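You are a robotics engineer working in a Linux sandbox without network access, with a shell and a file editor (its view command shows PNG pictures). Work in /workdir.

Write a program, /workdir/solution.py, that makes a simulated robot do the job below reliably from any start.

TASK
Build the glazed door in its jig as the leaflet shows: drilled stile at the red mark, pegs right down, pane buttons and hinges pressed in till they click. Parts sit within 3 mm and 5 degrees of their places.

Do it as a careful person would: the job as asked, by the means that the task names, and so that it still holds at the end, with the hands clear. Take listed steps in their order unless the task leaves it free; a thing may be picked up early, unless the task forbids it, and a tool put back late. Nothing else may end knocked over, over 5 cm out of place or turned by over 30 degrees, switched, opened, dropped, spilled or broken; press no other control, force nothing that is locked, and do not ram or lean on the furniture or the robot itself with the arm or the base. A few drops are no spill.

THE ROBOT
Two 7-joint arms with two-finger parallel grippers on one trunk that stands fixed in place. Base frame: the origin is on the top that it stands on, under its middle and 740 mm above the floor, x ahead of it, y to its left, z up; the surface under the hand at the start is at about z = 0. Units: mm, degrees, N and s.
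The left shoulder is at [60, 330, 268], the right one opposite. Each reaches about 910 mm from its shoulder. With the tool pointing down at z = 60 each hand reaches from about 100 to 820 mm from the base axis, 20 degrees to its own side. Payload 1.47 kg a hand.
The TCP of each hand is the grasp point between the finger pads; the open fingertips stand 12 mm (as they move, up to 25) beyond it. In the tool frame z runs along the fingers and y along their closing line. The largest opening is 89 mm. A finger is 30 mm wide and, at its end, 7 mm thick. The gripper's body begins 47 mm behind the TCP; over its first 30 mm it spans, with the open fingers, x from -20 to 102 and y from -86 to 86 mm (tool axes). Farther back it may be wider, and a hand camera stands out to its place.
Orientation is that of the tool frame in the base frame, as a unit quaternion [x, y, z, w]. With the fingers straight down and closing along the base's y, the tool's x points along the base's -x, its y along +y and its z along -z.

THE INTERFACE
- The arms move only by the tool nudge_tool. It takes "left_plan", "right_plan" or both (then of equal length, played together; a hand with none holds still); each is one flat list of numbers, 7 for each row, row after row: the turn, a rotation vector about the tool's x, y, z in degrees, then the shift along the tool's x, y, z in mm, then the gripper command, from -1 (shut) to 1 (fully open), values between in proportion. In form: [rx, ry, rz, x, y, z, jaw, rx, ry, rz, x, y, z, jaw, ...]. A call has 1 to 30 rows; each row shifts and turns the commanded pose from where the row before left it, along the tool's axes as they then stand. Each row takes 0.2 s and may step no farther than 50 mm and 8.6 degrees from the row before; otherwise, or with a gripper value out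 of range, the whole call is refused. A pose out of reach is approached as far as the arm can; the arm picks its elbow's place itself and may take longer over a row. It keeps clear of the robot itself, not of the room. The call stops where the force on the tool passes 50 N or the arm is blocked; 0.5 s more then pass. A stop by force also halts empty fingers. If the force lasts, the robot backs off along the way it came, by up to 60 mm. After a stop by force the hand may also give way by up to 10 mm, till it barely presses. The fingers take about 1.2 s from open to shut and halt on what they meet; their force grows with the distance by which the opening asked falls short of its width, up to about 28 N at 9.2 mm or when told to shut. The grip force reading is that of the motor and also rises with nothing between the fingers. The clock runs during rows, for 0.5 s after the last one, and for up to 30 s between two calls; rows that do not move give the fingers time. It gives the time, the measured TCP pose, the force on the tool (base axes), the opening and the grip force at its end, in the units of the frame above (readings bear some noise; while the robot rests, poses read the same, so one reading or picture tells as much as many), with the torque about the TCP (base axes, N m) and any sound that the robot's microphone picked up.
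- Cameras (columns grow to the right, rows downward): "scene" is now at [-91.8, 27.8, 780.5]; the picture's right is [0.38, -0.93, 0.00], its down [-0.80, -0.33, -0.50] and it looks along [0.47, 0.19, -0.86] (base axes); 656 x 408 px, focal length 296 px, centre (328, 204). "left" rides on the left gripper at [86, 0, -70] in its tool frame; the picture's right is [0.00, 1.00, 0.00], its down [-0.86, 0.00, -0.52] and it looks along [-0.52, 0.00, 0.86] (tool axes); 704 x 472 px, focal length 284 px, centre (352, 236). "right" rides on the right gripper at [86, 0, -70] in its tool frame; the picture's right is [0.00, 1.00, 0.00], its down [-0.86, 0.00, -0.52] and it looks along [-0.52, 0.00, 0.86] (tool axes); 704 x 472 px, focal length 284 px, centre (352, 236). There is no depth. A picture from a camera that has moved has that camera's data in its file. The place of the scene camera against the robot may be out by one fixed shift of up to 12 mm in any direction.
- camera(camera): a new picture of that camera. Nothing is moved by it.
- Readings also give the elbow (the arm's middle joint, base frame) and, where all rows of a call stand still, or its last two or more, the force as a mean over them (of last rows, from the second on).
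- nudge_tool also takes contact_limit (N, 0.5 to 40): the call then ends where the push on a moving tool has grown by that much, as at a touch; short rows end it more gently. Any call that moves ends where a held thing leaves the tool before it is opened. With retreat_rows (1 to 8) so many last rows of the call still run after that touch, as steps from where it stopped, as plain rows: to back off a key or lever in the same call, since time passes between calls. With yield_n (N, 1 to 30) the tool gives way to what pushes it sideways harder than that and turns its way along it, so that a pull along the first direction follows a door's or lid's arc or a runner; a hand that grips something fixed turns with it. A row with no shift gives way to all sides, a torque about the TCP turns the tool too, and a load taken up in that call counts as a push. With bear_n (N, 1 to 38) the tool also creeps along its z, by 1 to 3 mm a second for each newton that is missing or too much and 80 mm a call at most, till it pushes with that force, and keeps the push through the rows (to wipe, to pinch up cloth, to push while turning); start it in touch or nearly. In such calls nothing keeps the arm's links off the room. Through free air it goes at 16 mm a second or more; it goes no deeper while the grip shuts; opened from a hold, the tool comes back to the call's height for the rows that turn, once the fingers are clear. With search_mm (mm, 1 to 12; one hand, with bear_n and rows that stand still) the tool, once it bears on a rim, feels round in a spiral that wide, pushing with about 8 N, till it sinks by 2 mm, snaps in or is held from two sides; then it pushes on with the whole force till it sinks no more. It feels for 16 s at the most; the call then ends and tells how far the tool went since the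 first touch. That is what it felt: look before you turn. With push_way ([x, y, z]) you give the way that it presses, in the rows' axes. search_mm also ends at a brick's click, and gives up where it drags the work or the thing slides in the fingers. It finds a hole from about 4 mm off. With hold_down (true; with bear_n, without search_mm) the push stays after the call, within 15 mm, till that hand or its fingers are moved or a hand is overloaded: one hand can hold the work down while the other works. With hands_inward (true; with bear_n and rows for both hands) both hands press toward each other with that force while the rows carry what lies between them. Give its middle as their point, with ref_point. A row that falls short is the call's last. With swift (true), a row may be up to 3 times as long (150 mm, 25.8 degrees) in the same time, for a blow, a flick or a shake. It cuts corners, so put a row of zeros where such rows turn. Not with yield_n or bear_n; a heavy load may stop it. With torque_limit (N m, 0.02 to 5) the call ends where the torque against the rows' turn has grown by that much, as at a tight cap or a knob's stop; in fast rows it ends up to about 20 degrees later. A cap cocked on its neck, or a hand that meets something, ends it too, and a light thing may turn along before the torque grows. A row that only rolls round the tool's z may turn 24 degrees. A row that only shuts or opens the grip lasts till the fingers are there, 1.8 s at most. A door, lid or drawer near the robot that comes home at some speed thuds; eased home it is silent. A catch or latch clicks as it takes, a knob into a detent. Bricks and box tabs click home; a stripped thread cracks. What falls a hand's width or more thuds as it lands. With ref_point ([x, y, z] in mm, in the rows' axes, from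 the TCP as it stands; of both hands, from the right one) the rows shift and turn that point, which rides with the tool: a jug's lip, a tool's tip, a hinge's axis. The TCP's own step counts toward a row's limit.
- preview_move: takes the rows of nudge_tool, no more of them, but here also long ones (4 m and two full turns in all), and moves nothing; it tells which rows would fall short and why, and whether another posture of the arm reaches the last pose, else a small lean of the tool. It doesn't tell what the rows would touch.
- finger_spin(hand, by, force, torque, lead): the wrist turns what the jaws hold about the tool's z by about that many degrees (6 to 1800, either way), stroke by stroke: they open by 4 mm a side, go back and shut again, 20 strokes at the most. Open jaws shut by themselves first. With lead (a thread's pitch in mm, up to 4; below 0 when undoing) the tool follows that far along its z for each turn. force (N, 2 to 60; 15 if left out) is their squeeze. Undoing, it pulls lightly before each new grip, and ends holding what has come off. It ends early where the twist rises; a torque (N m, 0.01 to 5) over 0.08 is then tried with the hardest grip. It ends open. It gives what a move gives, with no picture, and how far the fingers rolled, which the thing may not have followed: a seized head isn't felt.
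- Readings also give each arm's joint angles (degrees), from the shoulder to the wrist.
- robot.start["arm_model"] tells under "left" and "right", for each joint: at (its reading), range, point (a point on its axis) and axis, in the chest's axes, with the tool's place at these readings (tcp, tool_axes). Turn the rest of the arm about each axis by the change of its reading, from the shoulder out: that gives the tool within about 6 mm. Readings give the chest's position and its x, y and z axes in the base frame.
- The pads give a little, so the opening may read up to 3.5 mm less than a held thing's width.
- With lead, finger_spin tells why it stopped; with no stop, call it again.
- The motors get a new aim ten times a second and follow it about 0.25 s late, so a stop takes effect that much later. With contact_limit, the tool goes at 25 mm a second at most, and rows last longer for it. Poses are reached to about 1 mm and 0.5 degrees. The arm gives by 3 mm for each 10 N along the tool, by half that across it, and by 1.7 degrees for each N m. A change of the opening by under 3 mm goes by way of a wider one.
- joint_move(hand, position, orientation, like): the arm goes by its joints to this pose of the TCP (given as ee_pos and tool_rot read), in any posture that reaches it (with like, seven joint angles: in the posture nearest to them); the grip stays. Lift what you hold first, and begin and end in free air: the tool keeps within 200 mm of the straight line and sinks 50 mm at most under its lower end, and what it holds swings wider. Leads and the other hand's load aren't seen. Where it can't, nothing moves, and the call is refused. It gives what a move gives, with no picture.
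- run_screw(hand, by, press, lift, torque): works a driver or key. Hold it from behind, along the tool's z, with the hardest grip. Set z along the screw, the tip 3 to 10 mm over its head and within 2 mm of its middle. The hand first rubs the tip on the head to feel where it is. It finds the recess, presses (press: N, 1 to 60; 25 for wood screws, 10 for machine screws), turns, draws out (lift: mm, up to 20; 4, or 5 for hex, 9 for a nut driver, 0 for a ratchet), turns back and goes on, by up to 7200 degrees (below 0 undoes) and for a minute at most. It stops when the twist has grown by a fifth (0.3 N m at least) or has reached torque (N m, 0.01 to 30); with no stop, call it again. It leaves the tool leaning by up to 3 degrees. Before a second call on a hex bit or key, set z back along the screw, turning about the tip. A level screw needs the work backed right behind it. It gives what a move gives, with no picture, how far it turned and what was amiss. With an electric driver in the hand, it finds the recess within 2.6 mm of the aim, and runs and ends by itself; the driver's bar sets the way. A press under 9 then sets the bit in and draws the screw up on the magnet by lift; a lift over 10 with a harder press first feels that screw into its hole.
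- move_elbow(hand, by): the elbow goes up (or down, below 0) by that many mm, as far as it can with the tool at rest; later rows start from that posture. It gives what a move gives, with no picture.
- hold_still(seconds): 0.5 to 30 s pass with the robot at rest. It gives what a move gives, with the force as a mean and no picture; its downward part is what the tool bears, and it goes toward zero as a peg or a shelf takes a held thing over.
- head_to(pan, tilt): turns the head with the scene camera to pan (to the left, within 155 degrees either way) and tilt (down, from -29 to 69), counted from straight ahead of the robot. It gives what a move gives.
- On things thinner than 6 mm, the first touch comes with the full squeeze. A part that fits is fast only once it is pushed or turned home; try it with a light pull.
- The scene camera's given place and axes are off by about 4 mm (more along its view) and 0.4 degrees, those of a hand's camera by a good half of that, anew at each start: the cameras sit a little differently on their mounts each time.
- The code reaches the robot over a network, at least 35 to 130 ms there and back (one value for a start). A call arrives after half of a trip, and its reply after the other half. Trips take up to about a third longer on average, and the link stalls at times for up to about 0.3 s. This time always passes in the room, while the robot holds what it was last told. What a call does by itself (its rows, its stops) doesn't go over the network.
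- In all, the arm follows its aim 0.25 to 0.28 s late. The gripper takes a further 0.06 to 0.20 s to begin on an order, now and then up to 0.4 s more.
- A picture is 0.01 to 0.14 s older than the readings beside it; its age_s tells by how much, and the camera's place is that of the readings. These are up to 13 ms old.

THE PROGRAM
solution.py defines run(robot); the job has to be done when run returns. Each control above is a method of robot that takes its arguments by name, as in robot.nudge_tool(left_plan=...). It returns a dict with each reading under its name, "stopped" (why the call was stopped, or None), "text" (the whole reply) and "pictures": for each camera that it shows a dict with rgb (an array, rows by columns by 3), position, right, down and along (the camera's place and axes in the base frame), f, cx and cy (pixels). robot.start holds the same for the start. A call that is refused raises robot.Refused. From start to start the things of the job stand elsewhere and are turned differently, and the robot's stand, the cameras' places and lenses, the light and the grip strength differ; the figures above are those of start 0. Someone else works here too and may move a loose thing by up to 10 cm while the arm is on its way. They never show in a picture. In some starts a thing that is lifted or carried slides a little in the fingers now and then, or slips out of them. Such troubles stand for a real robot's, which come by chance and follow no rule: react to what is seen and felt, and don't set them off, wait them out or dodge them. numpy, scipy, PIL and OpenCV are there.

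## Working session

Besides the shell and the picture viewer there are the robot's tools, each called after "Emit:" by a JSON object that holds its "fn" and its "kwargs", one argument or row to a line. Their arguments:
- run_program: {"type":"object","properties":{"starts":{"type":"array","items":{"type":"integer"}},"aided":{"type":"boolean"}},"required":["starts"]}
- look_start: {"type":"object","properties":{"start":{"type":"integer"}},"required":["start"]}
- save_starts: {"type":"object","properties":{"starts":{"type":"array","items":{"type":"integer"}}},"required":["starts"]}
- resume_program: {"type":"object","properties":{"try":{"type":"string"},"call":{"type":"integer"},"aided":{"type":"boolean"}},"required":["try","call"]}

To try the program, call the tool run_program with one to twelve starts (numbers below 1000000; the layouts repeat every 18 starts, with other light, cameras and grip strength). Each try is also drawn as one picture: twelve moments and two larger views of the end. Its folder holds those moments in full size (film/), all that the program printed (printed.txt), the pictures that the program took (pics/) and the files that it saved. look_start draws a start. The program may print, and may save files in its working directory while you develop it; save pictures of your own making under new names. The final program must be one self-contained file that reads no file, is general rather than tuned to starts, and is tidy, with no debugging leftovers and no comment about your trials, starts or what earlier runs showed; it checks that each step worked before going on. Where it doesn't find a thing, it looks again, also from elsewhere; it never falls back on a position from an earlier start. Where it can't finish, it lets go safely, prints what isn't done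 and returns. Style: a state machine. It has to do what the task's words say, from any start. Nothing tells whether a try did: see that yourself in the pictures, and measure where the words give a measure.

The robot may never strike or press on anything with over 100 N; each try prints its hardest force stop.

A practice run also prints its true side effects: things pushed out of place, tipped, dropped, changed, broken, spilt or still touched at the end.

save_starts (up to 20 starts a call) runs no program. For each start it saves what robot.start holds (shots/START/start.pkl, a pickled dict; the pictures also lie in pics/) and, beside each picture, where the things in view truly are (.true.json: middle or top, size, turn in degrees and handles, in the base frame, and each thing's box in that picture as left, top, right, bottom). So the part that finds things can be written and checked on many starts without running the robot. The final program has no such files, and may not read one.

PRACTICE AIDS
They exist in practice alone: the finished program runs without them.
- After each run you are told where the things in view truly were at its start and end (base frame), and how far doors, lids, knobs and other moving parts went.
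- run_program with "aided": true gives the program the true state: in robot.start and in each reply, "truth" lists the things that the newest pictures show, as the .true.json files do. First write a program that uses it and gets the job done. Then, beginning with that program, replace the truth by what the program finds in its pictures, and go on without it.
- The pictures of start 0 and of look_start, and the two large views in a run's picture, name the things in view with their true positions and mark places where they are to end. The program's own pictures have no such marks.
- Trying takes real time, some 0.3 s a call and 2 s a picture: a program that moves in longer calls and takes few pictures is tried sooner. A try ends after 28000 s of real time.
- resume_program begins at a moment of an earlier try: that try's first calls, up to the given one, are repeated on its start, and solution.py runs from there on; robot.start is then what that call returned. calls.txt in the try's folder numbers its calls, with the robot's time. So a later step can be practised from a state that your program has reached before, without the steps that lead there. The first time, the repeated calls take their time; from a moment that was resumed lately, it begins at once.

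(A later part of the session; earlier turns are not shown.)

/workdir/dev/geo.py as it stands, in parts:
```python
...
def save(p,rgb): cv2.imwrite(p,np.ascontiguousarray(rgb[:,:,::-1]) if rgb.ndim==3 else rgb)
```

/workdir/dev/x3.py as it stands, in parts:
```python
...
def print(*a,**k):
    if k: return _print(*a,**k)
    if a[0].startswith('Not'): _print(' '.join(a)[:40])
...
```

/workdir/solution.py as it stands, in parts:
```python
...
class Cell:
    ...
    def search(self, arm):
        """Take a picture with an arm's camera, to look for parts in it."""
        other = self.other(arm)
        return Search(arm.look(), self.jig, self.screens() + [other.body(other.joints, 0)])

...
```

View /tmp/ends_0.png

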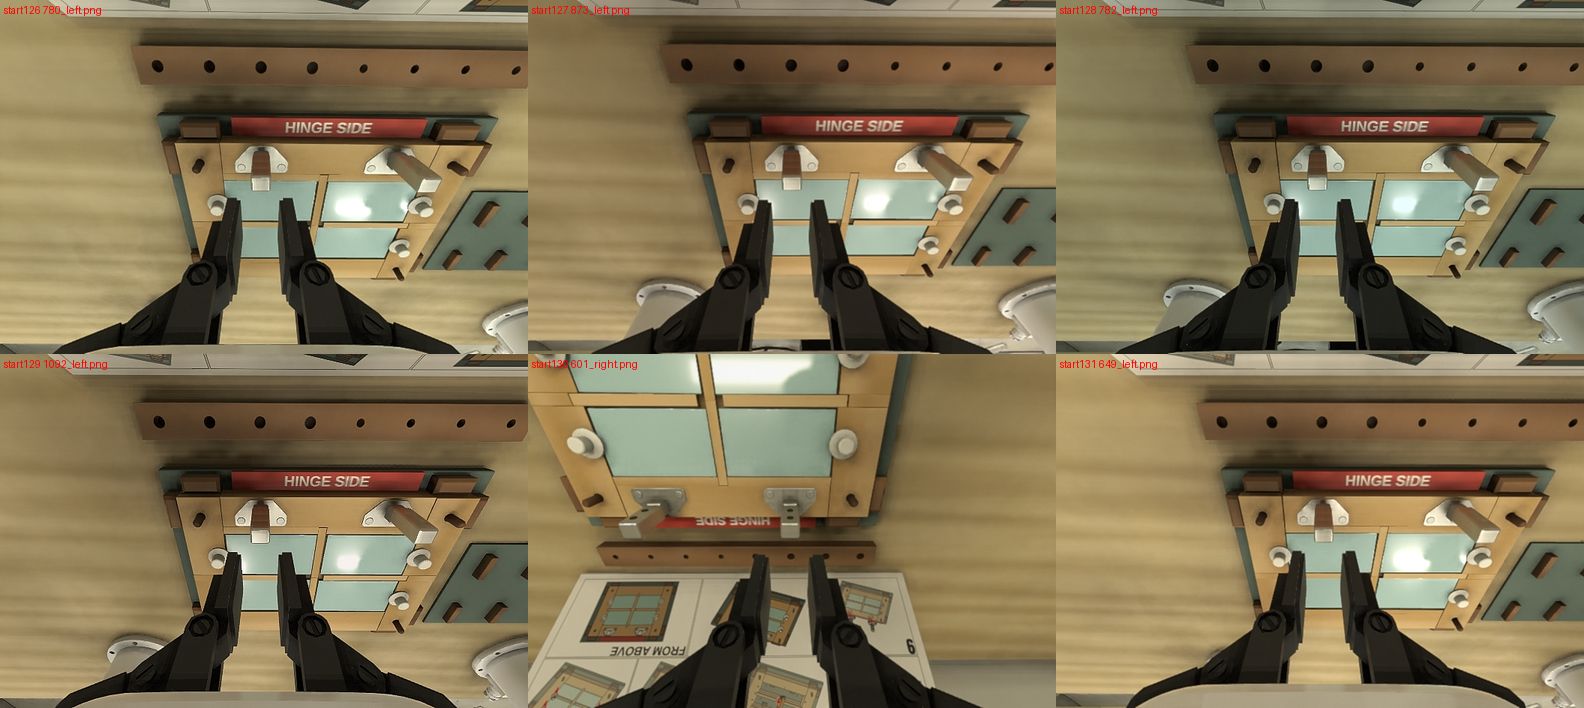

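View /tmp/ends_1.png

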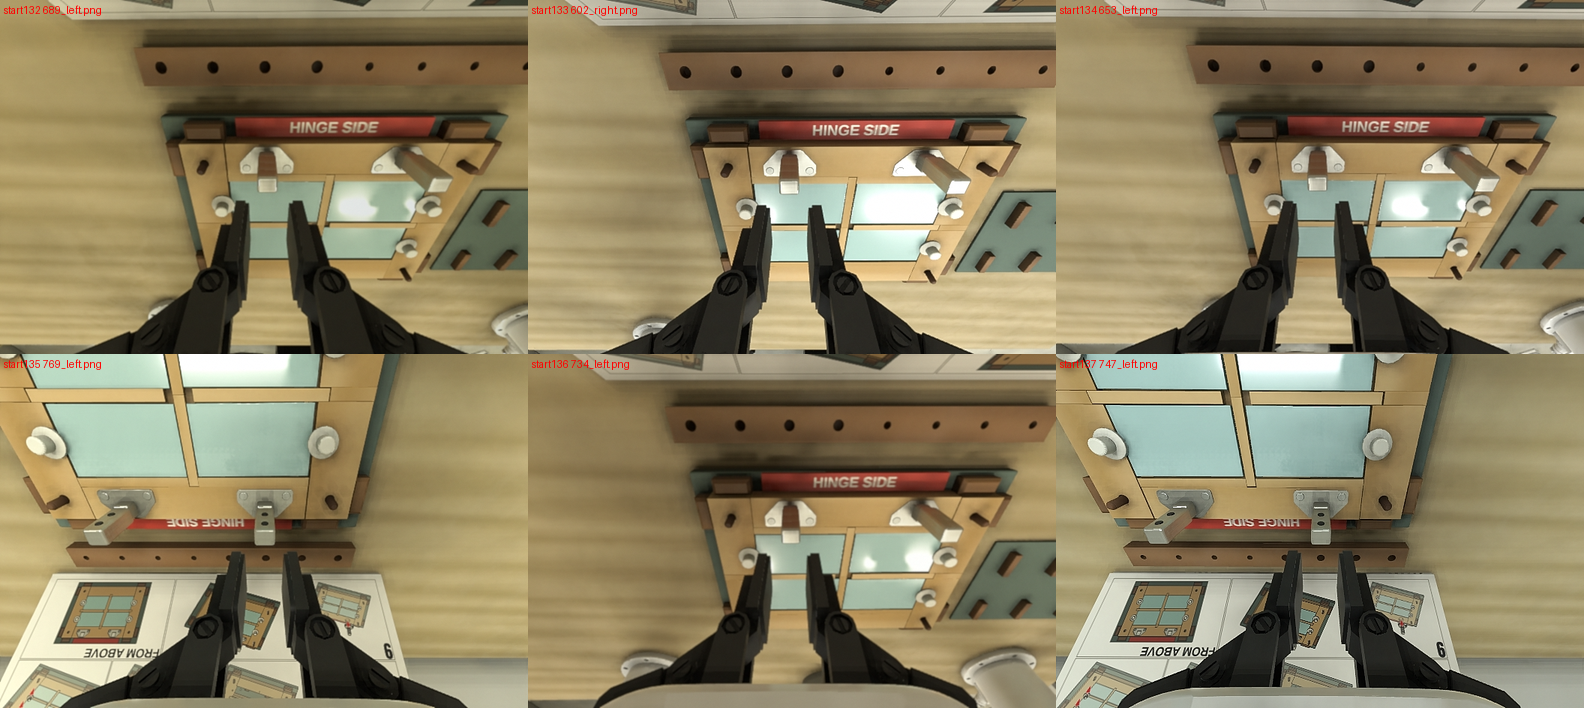

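```bash
cd /workdir && python3 - <<'E'
import glob, numpy as np, cv2
from PIL import Image, ImageDraw
ds=sorted(glob.glob('runs/054_start*'))
m=Image.new('RGB',(400*4,320*3))
for i,d in enumerate(ds):
    im=Image.open(sorted(glob.glob(d+'/film/*.png'))[-1]).convert('RGB')
    a=np.asarray(im).astype(float)
    r,g,b=a[...,0],a[...,1],a[...,2]
    k=((g>r*1.04)&(b>r*0.98)&(g>135)).astype(np.float32)
    s=cv2.GaussianBlur(k,(0,0),12); y,x=np.unravel_index(s.argmax(),s.shape)
    c=im.crop((x-75,y-62,x+75,y+58)).resize((400,320),Image.LANCZOS)
    ImageDraw.Draw(c).text((4,4),d.split('_')[-1],fill=(255,0,0))
    m.paste(c,((i%4)*400,(i//4)*320))
m.save('/tmp/ends_scene.png')
E
sed -n '1,30p' solution.py; sed -n '1835,2257p' solution.py
```

```text
"""Builds the glazed sample door in its jig, step by step as the leaflet shows.

Every thing is known by a small solid model. The hand cameras find it by laying the
model's edges over the pictures. Poses are 4 x 4 matrices; units are mm, degrees and N.
"""
import copy
import functools
import itertools

import cv2
import numpy as np
from scipy.sparse.csgraph import dijkstra
from scipy.spatial.transform import Rotation

# --------------------------------------------------------------------------- geometry

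UP = np.array([0.0, 0.0, 1.0])


def about(axis, angle):
    """Rotation matrices about the x (0), y (1) or z (2) axis."""
    angle = np.radians(angle)
    i, j = (axis + 1) % 3, (axis + 2) % 3
    matrix = np.zeros(np.shape(angle) + (3, 3))
    matrix[..., axis, axis] = 1
    matrix[..., i, i] = matrix[..., j, j] = np.cos(angle)
    matrix[..., j, i] = np.sin(angle)
    matrix[..., i, j] = -np.sin(angle)
    return matrix

DOWN_WITHIN = 1.3
PARTED = 60.0
TRIES_FOR_A_PART = 28
TRIES_WITH_ONE_GRIP = 3


def wiggle(size, yaw):
    """A level path that goes to and fro along the door's sides and its diagonals."""
    spokes = [(1, 0), (0, 1), (0.8, 0.8), (0.8, -0.8)]
    path = [np.multiply(spoke, part) for spoke in spokes for part in (1, 1, 0, -1, -1, 0)] + [(0, 0)] * 4
    return size * np.array(path) @ rz(yaw)[:2, :2].T


class Job:
    """The state machine: each state is a method that returns the next one."""

    def __init__(self, robot):
        self.cell = Cell(robot)
        self.plan, self.gripped, self.held, self.hold_known, self.seat = None, None, None, True, None
        self.failed, self.tries, self.misses, self.clicks = [], 0, 0, 0
        self.last_seen, self.missed_at = None, []

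    def work(self, state):
        while state:
            try:
                state = state()
            except (Trouble, self.cell.robot.Refused) as trouble:
                print(f"{state.__name__}: {trouble}")
                self.tries += 1
                if state in (self.give_up, self.finish):
                    return
                state = self.recover if self.tries < TRIES_FOR_A_PART else self.give_up

    def open_goals(self):
        filled = [id(part.goal) for part in self.cell.parts]
        return [(kind, goal) for kind in STEPS for goal in kind.goals if id(goal) not in filled]

    def forget(self, part):
        if part in self.cell.parts:
            self.cell.parts.remove(part)
        self.plan, self.last_seen = None, part.middle

    def load(self):
        """Points on the fingers and the held part, in the tool frame; if it can't be made out, it may hang askew."""
        part = apply(self.held, self.plan.part.kind.shape.points[::3])
        tilts = (0,) if self.hold_known else (0, -22, 22)
        return np.vstack([part @ ry(tilt) for tilt in tilts] + [finger_points(self.plan.arm.opening)])

    def lift(self):
        """Raise the held part just clear of everything, first drawing it away from anything tall."""
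        arm, cell, load = self.plan.arm, self.cell, self.load()
        terrain, low = Terrain(cell.things(self.plan.part), 12), Space(arm, cell.low_things(self.plan.part))
        for distance, yaw in itertools.product(range(0, 130, 10), ALL_ROUND):
            tool = pose(rz(yaw) @ (distance, 0, 3)) @ arm.aim
            height = cell.lifts(tool[None], load, terrain)[0]
            if height < HIGHEST_LIFT and (not distance or low.distances(apply(tool, load), 5).min() > 0):
                return arm.slide(raised(arm.aim, 3), tool, raised(tool, max(height, 0)), pace=8, rest=1)
        return arm.slide(raised(arm.aim, LYING_HEIGHT + HEADROOM), contact_limit=10)

    def touch(self, spot):
        """Set the shut fingers down on a spot."""
        arm = self.plan.arm
        self.cell.take_turn(arm)
        arm.grip(0)
        if not (spot and self.cell.travel(arm, spot.joints, spot.hover)):
            raise Trouble(f"no way to the {self.plan.part.kind.name}")
        arm.slide(raised(spot.tool, 22), pace=10)
        arm.slide(raised(spot.tool, -4), pace=4, contact_limit=3)

    # ----- measurements

    def jig_views(self):
        """Views that may show the jig: first from the hands, then from the turning head."""
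        robot = self.cell.robot
        yield [arm.look() for arm in self.cell.arms]
        for tilt, pan in itertools.product((62, 45), (0, -35, 35, -70, 70)):
            robot.head_to(pan=pan, tilt=tilt)
            yield [View(robot.camera(camera="scene")["pictures"]["scene"])]

    def sight_part(self):
        """Look at the part that is about to be picked up; gives how far it is from where it was.

        A part that was missed here before, and then found to lie just the same, only shows badly from here.
        """
        part, search = self.plan.part, self.cell.search(self.plan.arm)
        evidence = search.evidence(part.kind, [other for other in self.cell.parts if other is not part])
        yaws = (0, 180) if part.level and len(part.kind.twins) == 1 else (0,)
        guesses = [pose(part.pose[:3, 0] * (shift, shift, 0)) @ part.pose @ pose(turn=rz(yaw))
                   for shift in (0, -4, 4) for yaw in yaws]
        sightings = [search.judge(part.kind, guess, evidence, 0.3, 0.45) for guess in guesses]
        seen = max(filter(None, sightings), key=lambda sighting: sighting.worth, default=None)
        if seen is None and any(length(part.middle - place) < 2 for place in self.missed_at):
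            return 0.0
        if seen is None:
            self.missed_at.append(part.middle)
            raise Trouble(f"the {part.kind.name} isn't where it was")
        part.pose = pose(seen.pose[:3, 3], part.pose[:3, :3]) if part.kind.round and part.level else seen.pose
        return max(gap(part.pose, self.plan.pick.place))

    def sight_held(self):
        """Look at how the part sits in the fingers; gives the view.

        The camera sees little of a round part's tilt, so that is only doubted after it has been pushed.
        """
        plan, arm, kind = self.plan, self.plan.arm, self.plan.part.kind
        if not (arm.holds and abs(arm.opening - plan.grasp.width) < 4.5):
            raise Trouble(f"the {plan.part.kind.name} isn't in the fingers as it should be")
        view = arm.look()

        def fit_near(x, z, tilt, freedom, spreads):
            guess = moved(pose(pads), np.array([x, 0, z, 0, tilt, 0])) @ pose(-pads) @ self.gripped
            return Fit(kind.shape, guess, views, freedom, spreads, floor=-np.inf)

        views, pads, axis = [view.from_tool()], UP * (tip_of(arm.opening) - 8), -self.gripped[::2, 2]
        if kind.round:
            fit = fit_near(0, 0, 0, UPRIGHT_HOLD, (2, 1))
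            slipped = best_fit(fit_near(*(axis * slide), tilt, UPRIGHT_HOLD, (2, 1)) for slide in np.arange(-3, 8, 1.5)
                               for tilt in (range(-24, 25, 3) if self.misses else [0]))
        else:
            fit = best_fit(fit_near(x, 0, 0, STEADY_HOLD, (3, 2, 1)) for x in (0, -1.3, 1.3))
            guesses = [(x, *rest) for x in (0, -4, 4, -9, 9) for rest in ((0, 0), (5, 0), (0, -12), (0, 12))]
            if fit.score < 0.4:
                guesses += itertools.product((0, -8, 8), (0, 8), (25, -25, 40, -40, 55, -55, 70, -70))
            slipped = max((fit_near(*guess, SLIPPED_HOLD, (6, 3, 2, 1)) for guess in guesses),
                          key=lambda other: other.score * np.sqrt(other.share))
        if slipped.score > fit.score + 0.08:
            fit, self.gripped = slipped, slipped.pose
        self.hold_known = kind.round or fit.score > (0.28 if kind is HINGES or len(self.failed) > 1 else 0.4)
        if not self.hold_known:
            raise Trouble(f"can't make out the {kind.name} in the fingers")
        self.held, plan.part.pose = fit.pose, view.tool @ fit.pose
        if gap(inverse(self.held), plan.grasp.shut.tool)[1] > MOST_TURN_IN_HAND:
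            raise Trouble(f"the {kind.name} has turned in the fingers")
        return view

    def seat_of(self, view):
        """Where the held part has to go, allowing for how the parts that take it really lie."""
        plan, cell = self.plan, self.cell
        hosts = [part for part in cell.parts if part.goal is not None and part.kind.tone == "wood"]
        if plan.goal is None or not len(plan.part.kind.anchors):
            return plan.put.place
        anchors, shifts = apply(plan.put.place, plan.part.kind.anchors), []
        for anchor in anchors:
            host = min(hosts, key=lambda part: part.kind.shape.distance(apply(inverse(part.pose), [anchor]))[0])
            fit = Fit(host.kind.shape, host.nominal, [view], (1, 1, 0, 0, 0, 0.3), (3, 2, 1), cell.things(host),
                      FACE - 10)
            shifts.append(apply(fit.pose @ inverse(host.nominal), anchor) - anchor)
        arms = (anchors - anchors.mean(0)) * (1, 1, 0)
        turn = np.degrees(np.cross(arms, shifts)[:, 2].sum() / ((arms ** 2).sum() + 4000))
        return moved(plan.put.place, np.r_[np.clip(np.mean(shifts, 0)[:2], -1, 1), 0, 0, 0, turn])

    def sight_seat(self):
        """Look at the held part and its place; gives the tool's pose with the part down."""
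        self.seat = self.seat_of(self.sight_held())
        return self.tool_when_down()

    def tool_when_down(self):
        return raised(self.seat @ inverse(self.held), self.shortfall())

    def shortfall(self):
        """How far the held part is above its place when the fingertips meet the door or the jig."""
        tips = apply(self.seat @ inverse(self.held), finger_points(self.plan.arm.opening))[:, 2].min()
        return 0.0 if self.plan.goal is None else max(self.plan.grasp.overlap, BED - tips)

    def entry_height(self):
        """How far above its place the held part is clear of everything."""
        plan = self.plan
        space, points = self.cell.space(plan.arm, plan.part), apply(plan.put.place, plan.part.kind.shape.points)
        return 2 + next((up for up in range(4, 50) if space.distances(points + up * UP, 5).min() > 3), 50)

    # ----- states

    def set_up(self):
        """Find the jig, gauge both hand cameras on it, and look over the bench."""
        cell = self.cell
        jig = next(filter(None, (best_fit(map(find_jig, views)) for views in self.jig_views())), None)
        if jig is None:
            return self.give_up
        cell.jig = raised(jig.pose, -jig.pose[2, 3])
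        near, far = sorted(cell.arms, key=lambda arm: length(arm.shoulder - cell.jig[:3, 3]))
        cell.calibrate(near, True)
        cell.calibrate(far, False)
        self.last_seen = apply(cell.jig, (100, 0, 0))
        cell.survey(self.last_seen, 380, [BUTTONS])
        return self.find_parts

    def find_parts(self):
        """Look for whatever is missing, however it may lie."""
        for distance in (300, 380, 240):
            self.cell.survey(self.last_seen, distance, STEPS)
        return self.choose

    def choose(self):
        """Take the next goal in the leaflet's order, a part for it, and a way to bring it there.

        A part that has come to lie over a goal goes first.
        """
        cell, self.plan, self.held, self.misses = self.cell, None, None, 0
        if not self.open_goals():
            return self.finish
        self.tries += 1
        kind, first = self.open_goals()[0]
        loose = [part for part in cell.parts if part.kind is kind and part.goal is None]
        pairs = [(part, goal) for other, goal in self.open_goals() if other is kind
                 for part in loose if part.covers(cell.jig @ goal)] or [(part, first) for part in loose]
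        pairs.sort(key=lambda pair: (not pair[0].level, gap(pair[0].pose, cell.jig @ pair[1])[0]))
        if not pairs:
            self.tries += TRIES_FOR_A_PART // 3
            raise Trouble(f"no {kind.name} in sight")
        means = [(Planner.best, self.approach), (Planner.drawing_in, self.press),
                 (Planner.pushing_away, self.shift_away), (Planner.drawing_away, self.shift_away)]
        for (make_plan, state), (part, goal) in itertools.product(means, pairs):
            doubtful = part.worth < INSPECTED and (self.failed or not part.level) and not cell.in_rack(part)
            if doubtful and not cell.inspect(part):
                self.forget(part)
                raise Trouble(f"the {kind.name} isn't where it seemed to be")
            if length(way_to_foot(part.middle)) < NEAR_FOOT:
                cell.park(*cell.arms)
            self.plan = make_plan(Planner(cell, part, goal, self.failed))
            if self.plan and self.tries <= TRIES_FOR_A_PART:
                self.seat = self.plan.put.place
                return state
        return self.give_up

    def shift_away(self):
        """The fingers can't grip the part where it lies: push or draw it toward free room with their tips."""
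        plan, arm = self.plan, self.plan.arm
        self.touch(plan.pick)
        arm.bear(3, np.linspace(0, (plan.put.place - plan.part.pose)[:2, 3], 25), contact_limit=12)
        plan.part.pose = pose((arm.pose - plan.pick.tool)[:3, 3] * (1, 1, 0)) @ plan.part.pose
        arm.slide(raised(arm.aim, HOVER), pace=8)
        return self.recover

    def approach(self):
        """Bring the open fingers over the part, and see that it is still there."""
        plan, arm = self.plan, self.plan.arm
        plan.part.pose, self.hold_known = plan.pick.place, True
        self.cell.take_turn(arm)
        arm.grip(plan.pick.opening)
        if not self.cell.travel(arm, plan.pick.joints, plan.pick.hover):
            raise Trouble(f"no way to the {plan.part.kind.name}")
        if self.sight_part() > 4:
            return self.choose
        tool = plan.part.pose @ plan.grasp.tool
        arm.slide(pose(24 * way_out(tool)) @ tool, pace=10, rest=2)
        return self.pick

    def pick(self):
        """Grip the part and lift it."""
        plan, arm = self.plan, self.plan.arm
        self.sight_part()
        tool = plan.part.pose @ plan.grasp.tool
        if not arm.slide(raised(tool, -0.7), pace=5, contact_limit=5) and gap(arm.pose, tool)[0] > 2.5:
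            arm.refused += [] if arm.stopped else [tool]
            raise Trouble(f"the fingers don't get down beside the {plan.part.kind.name}")
        arm.grip(plan.grasp.width - 10)
        missed_by = apply(inverse(arm.pose), tool[:3, 3]) * (1, 0, 1)
        self.held = self.gripped = pose(missed_by) @ inverse(plan.grasp.shut.tool)
        self.lift()
        return self.carry

    def carry(self):
        """Bring the part over its place."""
        plan, arm, cell = self.plan, self.plan.arm, self.cell
        self.sight_held()
        load, terrain = self.load(), Terrain(cell.things(plan.part), 12)
        if not cell.glide(arm, plan.put.place @ inverse(self.held), load, terrain):
            arm.slide(raised(arm.aim, 30))
            if not cell.travel(arm, plan.put.joints, plan.put.hover, plan.part, load[::3]):
                raise Trouble(f"no way to carry the {plan.part.kind.name}")
        return self.line_up

    def line_up(self):
        """Lower the part to just above its place."""
        self.plan.arm.slide(raised(self.sight_seat(), self.entry_height()), pace=8, rest=2)
        return self.insert

    def insert(self):
        """Lower the part till it touches; a pane, which the fingers can't follow in, till it is well centred."""
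        plan, arm = self.plan, self.plan.arm
        tool, self.clicks = self.sight_seat(), arm.clicks
        for shift in range(4 if plan.part.kind is PANES else 1):
            if shift:
                arm.slide(raised(arm.aim, 3 + shift))
            arm.slide(raised(tool, arm.aim[2, 3] - tool[2, 3]), raised(tool, -4), pace=2.5, contact_limit=3)
            if length((arm.pose - tool)[:2, 3]) < 0.8:
                break
        return self.let_go if plan.goal is None or plan.part.kind is PANES else self.push_home

    def push_home(self):
        """Feel the part into its place, and push it down or till it clicks."""
        plan, arm, kind = self.plan, self.plan.arm, self.plan.part.kind
        tool, clicks, yaw = self.tool_when_down(), self.clicks, yaw_of(self.seat)
        feeling = [dict(force=max(kind.snap, 10), search_mm=2 + self.misses), dict(force=4, path=wiggle(2, yaw))]
        for way in 2 * (feeling if kind.round or kind.snap else feeling[::-1]):
            if arm.holds and arm.clicks == clicks and arm.pose[2, 3] - tool[2, 3] > DOWN_WITHIN:
                arm.bear(**way)
        for force in (kind.snap, 1.4 * kind.snap):
            if force and arm.holds and arm.clicks == clicks and -2 < (arm.pose - tool)[2, 3] / DOWN_WITHIN < 3:
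                arm.bear(force)
        if kind.snap:
            return self.let_go if arm.clicks > clicks else self.lift_again
        self.sight_held()
        proud = apply(inverse(self.seat) @ plan.part.pose, kind.shape.corners)[:, 2] - kind.shape.corners[:, 2]
        down = arm.pose[2, 3] - tool[2, 3] < 2 * DOWN_WITHIN and (kind.press or proud.max() < 3.5 + self.shortfall())
        return self.let_go if down else self.lift_again

    def lift_again(self):
        """The part hasn't gone home: lift it for another try."""
        self.misses += 1
        if self.misses == TRIES_WITH_ONE_GRIP:
            raise Trouble(f"the {self.plan.part.kind.name} doesn't go into its place")
        self.lift()
        return self.line_up

    def let_go(self):
        plan, arm = self.plan, self.plan.arm
        arm.grip(plan.put.opening)
        self.held, plan.part.pose = None, self.seat
        arm.slide(pose(HOVER * way_out(arm.aim)) @ arm.aim, pace=12, rest=1)
        if plan.goal is None:
            return self.look_again
        return self.press if plan.part.kind.press else self.check

    def press(self):
        """Press on the part with shut fingers, drawing it in if it lies astray, and feel that it is right down."""
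        arm, part, yaw = self.plan.arm, self.plan.part, yaw_of(self.seat)
        astray = (part.middle - apply(self.seat, part.kind.shape.middle)) * (1, 1, 0)
        spot = Planner(self.cell, part, self.plan.goal, []).pressing(arm)
        self.touch(spot)
        homeward = np.linspace(0, -astray - 2.5 * unit(astray), 6 + int(length(astray)))[:, :2]
        for path in (homeward, wiggle(2, yaw), wiggle(3.5, yaw))[:1 + self.misses]:
            arm.bear(part.kind.press, path)
            proud = arm.pose[2, 3] - spot.tool[2, 3]
            if proud < DOWN_WITHIN:
                break
        arm.slide(raised(arm.aim, 5), spot.hover, pace=12)
        arm.grip(PARTED)
        return self.check if abs(proud) < 1.5 * DOWN_WITHIN else self.find_lodged

    def find_lodged(self):
        """The part isn't right down: see whether it has only lodged on the edge of its place."""
        part = self.plan.part
        self.misses += 1
        if self.misses <= TRIES_WITH_ONE_GRIP and self.cell.inspect(part) and part.lodged_at(self.seat):
            return self.press
        raise Trouble(f"the {part.kind.name} isn't right down")

    def check(self):
        """See that the part sits in its place, if need be from elsewhere. One that has clicked is fast anyway."""
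        plan, part, kind, cell = self.plan, self.plan.part, self.plan.part.kind, self.cell
        for again in (False, True):
            views = [search.view for search in cell.look_twice(part.middle, 220)] if again else [plan.arm.look()]
            fit, *proud = (Fit(kind.shape, raised(self.seat, height), views, screens=cell.things(part), floor=BED + 1)
                           for height in (0, 3, 6))
            if fit.score > max(0.35, best_fit(proud).score - 0.08) and gap(fit.pose, plan.put.place)[0] < 2.8:
                break
            if again and not kind.snap:
                raise Trouble(f"the {kind.name} doesn't sit in its place")
        part.pose, part.goal, part.nominal = fit.pose, plan.goal, plan.put.place
        self.failed, self.missed_at, self.tries = [], [], 0
        for arm in cell.arms:
            arm.refused.clear()
        return self.choose

    def recover(self):
        """After a setback: set down what is held, or back off and look for the part anew."""
        plan = self.plan
        if plan is None:
            return self.set_up if self.last_seen is None else self.find_parts
        arm = plan.arm
        self.failed.append(plan)
        if self.held is None or not arm.holds:
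            return self.back_off
        plan.part.pose, grasp = arm.pose @ self.held, Grasp(inverse(self.held), arm.opening)
        self.lift()
        put = self.hold_known and Planner(self.cell, plan.part, None, []).put_aside(arm, grasp)
        if not put:
            return self.put_back
        self.plan = Plan(arm, plan.part, grasp, plan.pick, put, None, 0)
        return self.carry

    def put_back(self):
        """Take the part back to where it was picked up, if the arm can, and lower it till it touches."""
        plan, arm = self.plan, self.plan.arm
        self.cell.glide(arm, plan.pick.tool, self.load(), Terrain(self.cell.things(plan.part), 12), contact_limit=10)
        arm.sink()
        return self.back_off

    def back_off(self):
        """Open the fingers and raise the hand."""
        plan, arm = self.plan, self.plan.arm
        if self.held is not None:
            plan.part.pose, self.held = arm.pose @ self.held, None
        arm.grip(max(arm.opening + RELEASE * arm.holds, plan.grasp.width + RELEASE))
        arm.slide(raised(arm.aim, max(105 - arm.aim[2, 3], 10)), pace=8, rest=1)
        return self.look_again

    def look_again(self):
        """Look closely at where the part was last, and farther afield if it isn't there."""
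        part, self.plan = self.plan.part, None
        if self.cell.in_rack(part) or not self.cell.inspect(part):
            self.forget(part)
        return self.find_parts

    def give_up(self):
        """Set down whatever is held, and tell what is left."""
        print("Not done:", ", ".join(kind.name for kind, _ in self.open_goals()))
        for arm in self.cell.arms:
            if arm.holds:
                arm.sink()
                arm.grip(arm.opening + RELEASE)
                arm.slide(raised(arm.aim, HOVER))
        return self.finish if self.cell.jig is not None else None

    def finish(self):
        """Take both hands clear."""
        self.cell.park(*self.cell.arms)


def run(robot):
    job = Job(robot)
    job.work(job.set_up)
```

View /tmp/ends_scene.png

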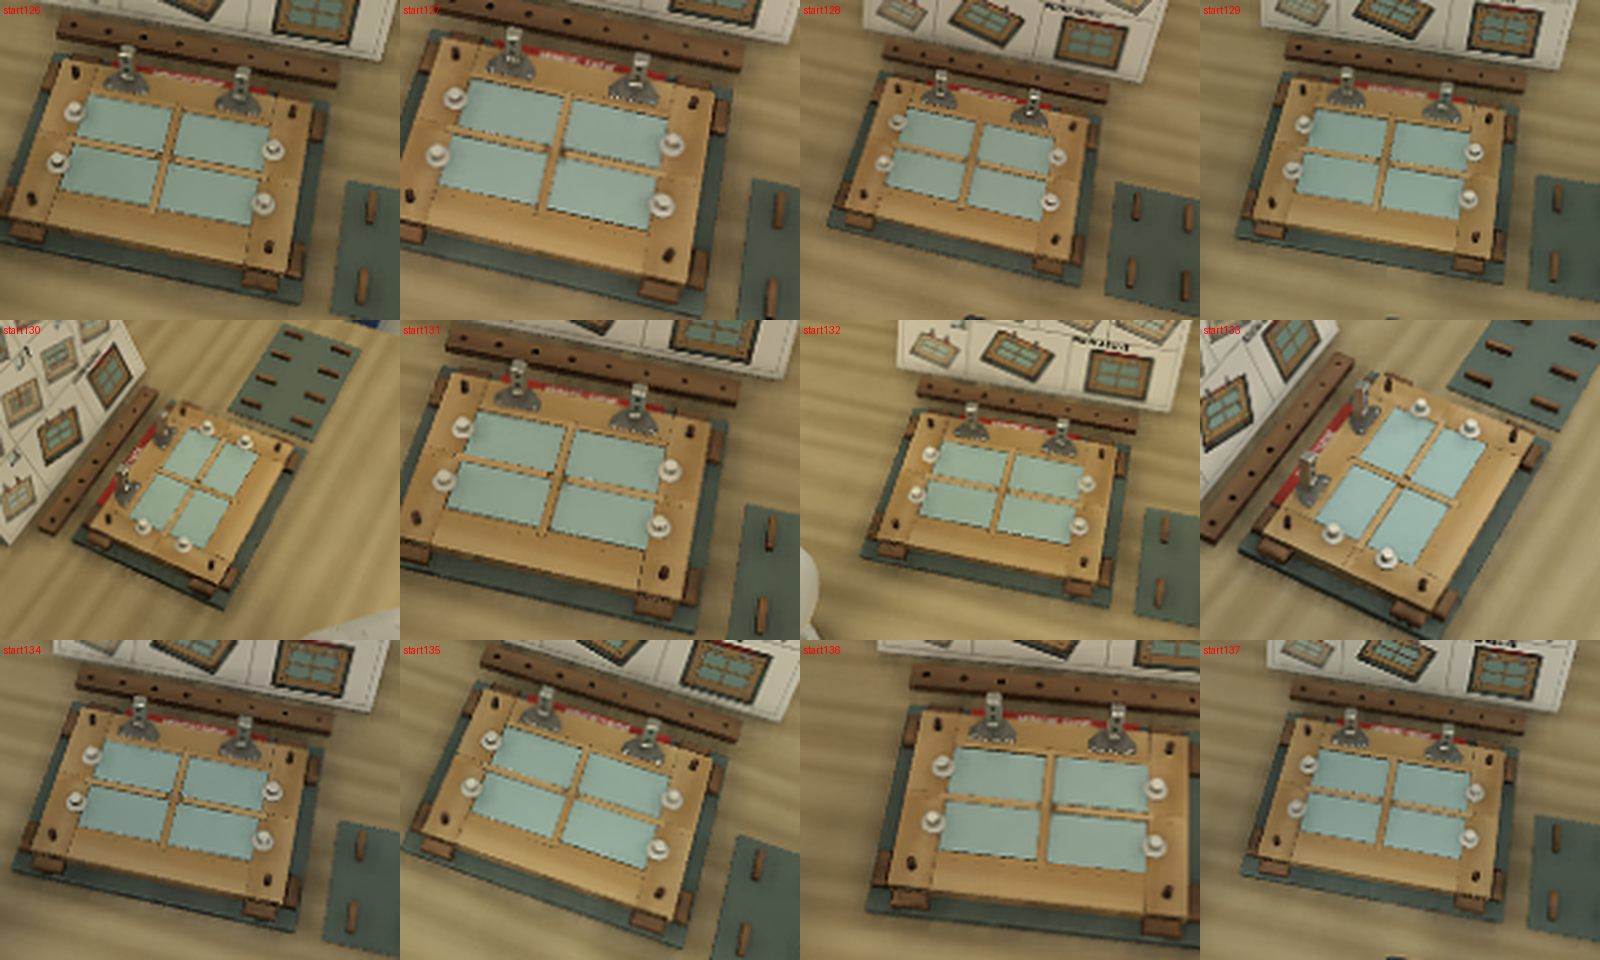

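```bash
cd /workdir && cmp solution.py runs/054_start137/solution.py && echo same && python3 - <<'E'
import ast,re,collections
s=open('solution.py').read(); t=ast.parse(s)
words=collections.Counter(re.findall(r'[A-Za-z_]\w*',s))
names=[n.name for n in ast.walk(t) if isinstance(n,(ast.FunctionDef,ast.ClassDef))]
for n in t.body:
    if isinstance(n,ast.Assign):
        names+=[x.id for tg in n.targets for x in ast.walk(tg) if isinstance(x,ast.Name)]
print('unused:',[n for n in names if words[n]<2 and not n.startswith('__')])
print([l.strip()[:110] for l in s.splitlines() if 'print(' in l])
print([l.strip()[:110] for l in s.splitlines() if re.search(r'\b(trial|earlier run|practice|start \d)',l,re.I)])
E
```

```text
same
unused: ['run']
['print(f"{state.__name__}: {trouble}")', 'print("Not done:", ", ".join(kind.name for kind, _ in self.open_goals()))']
[]
```

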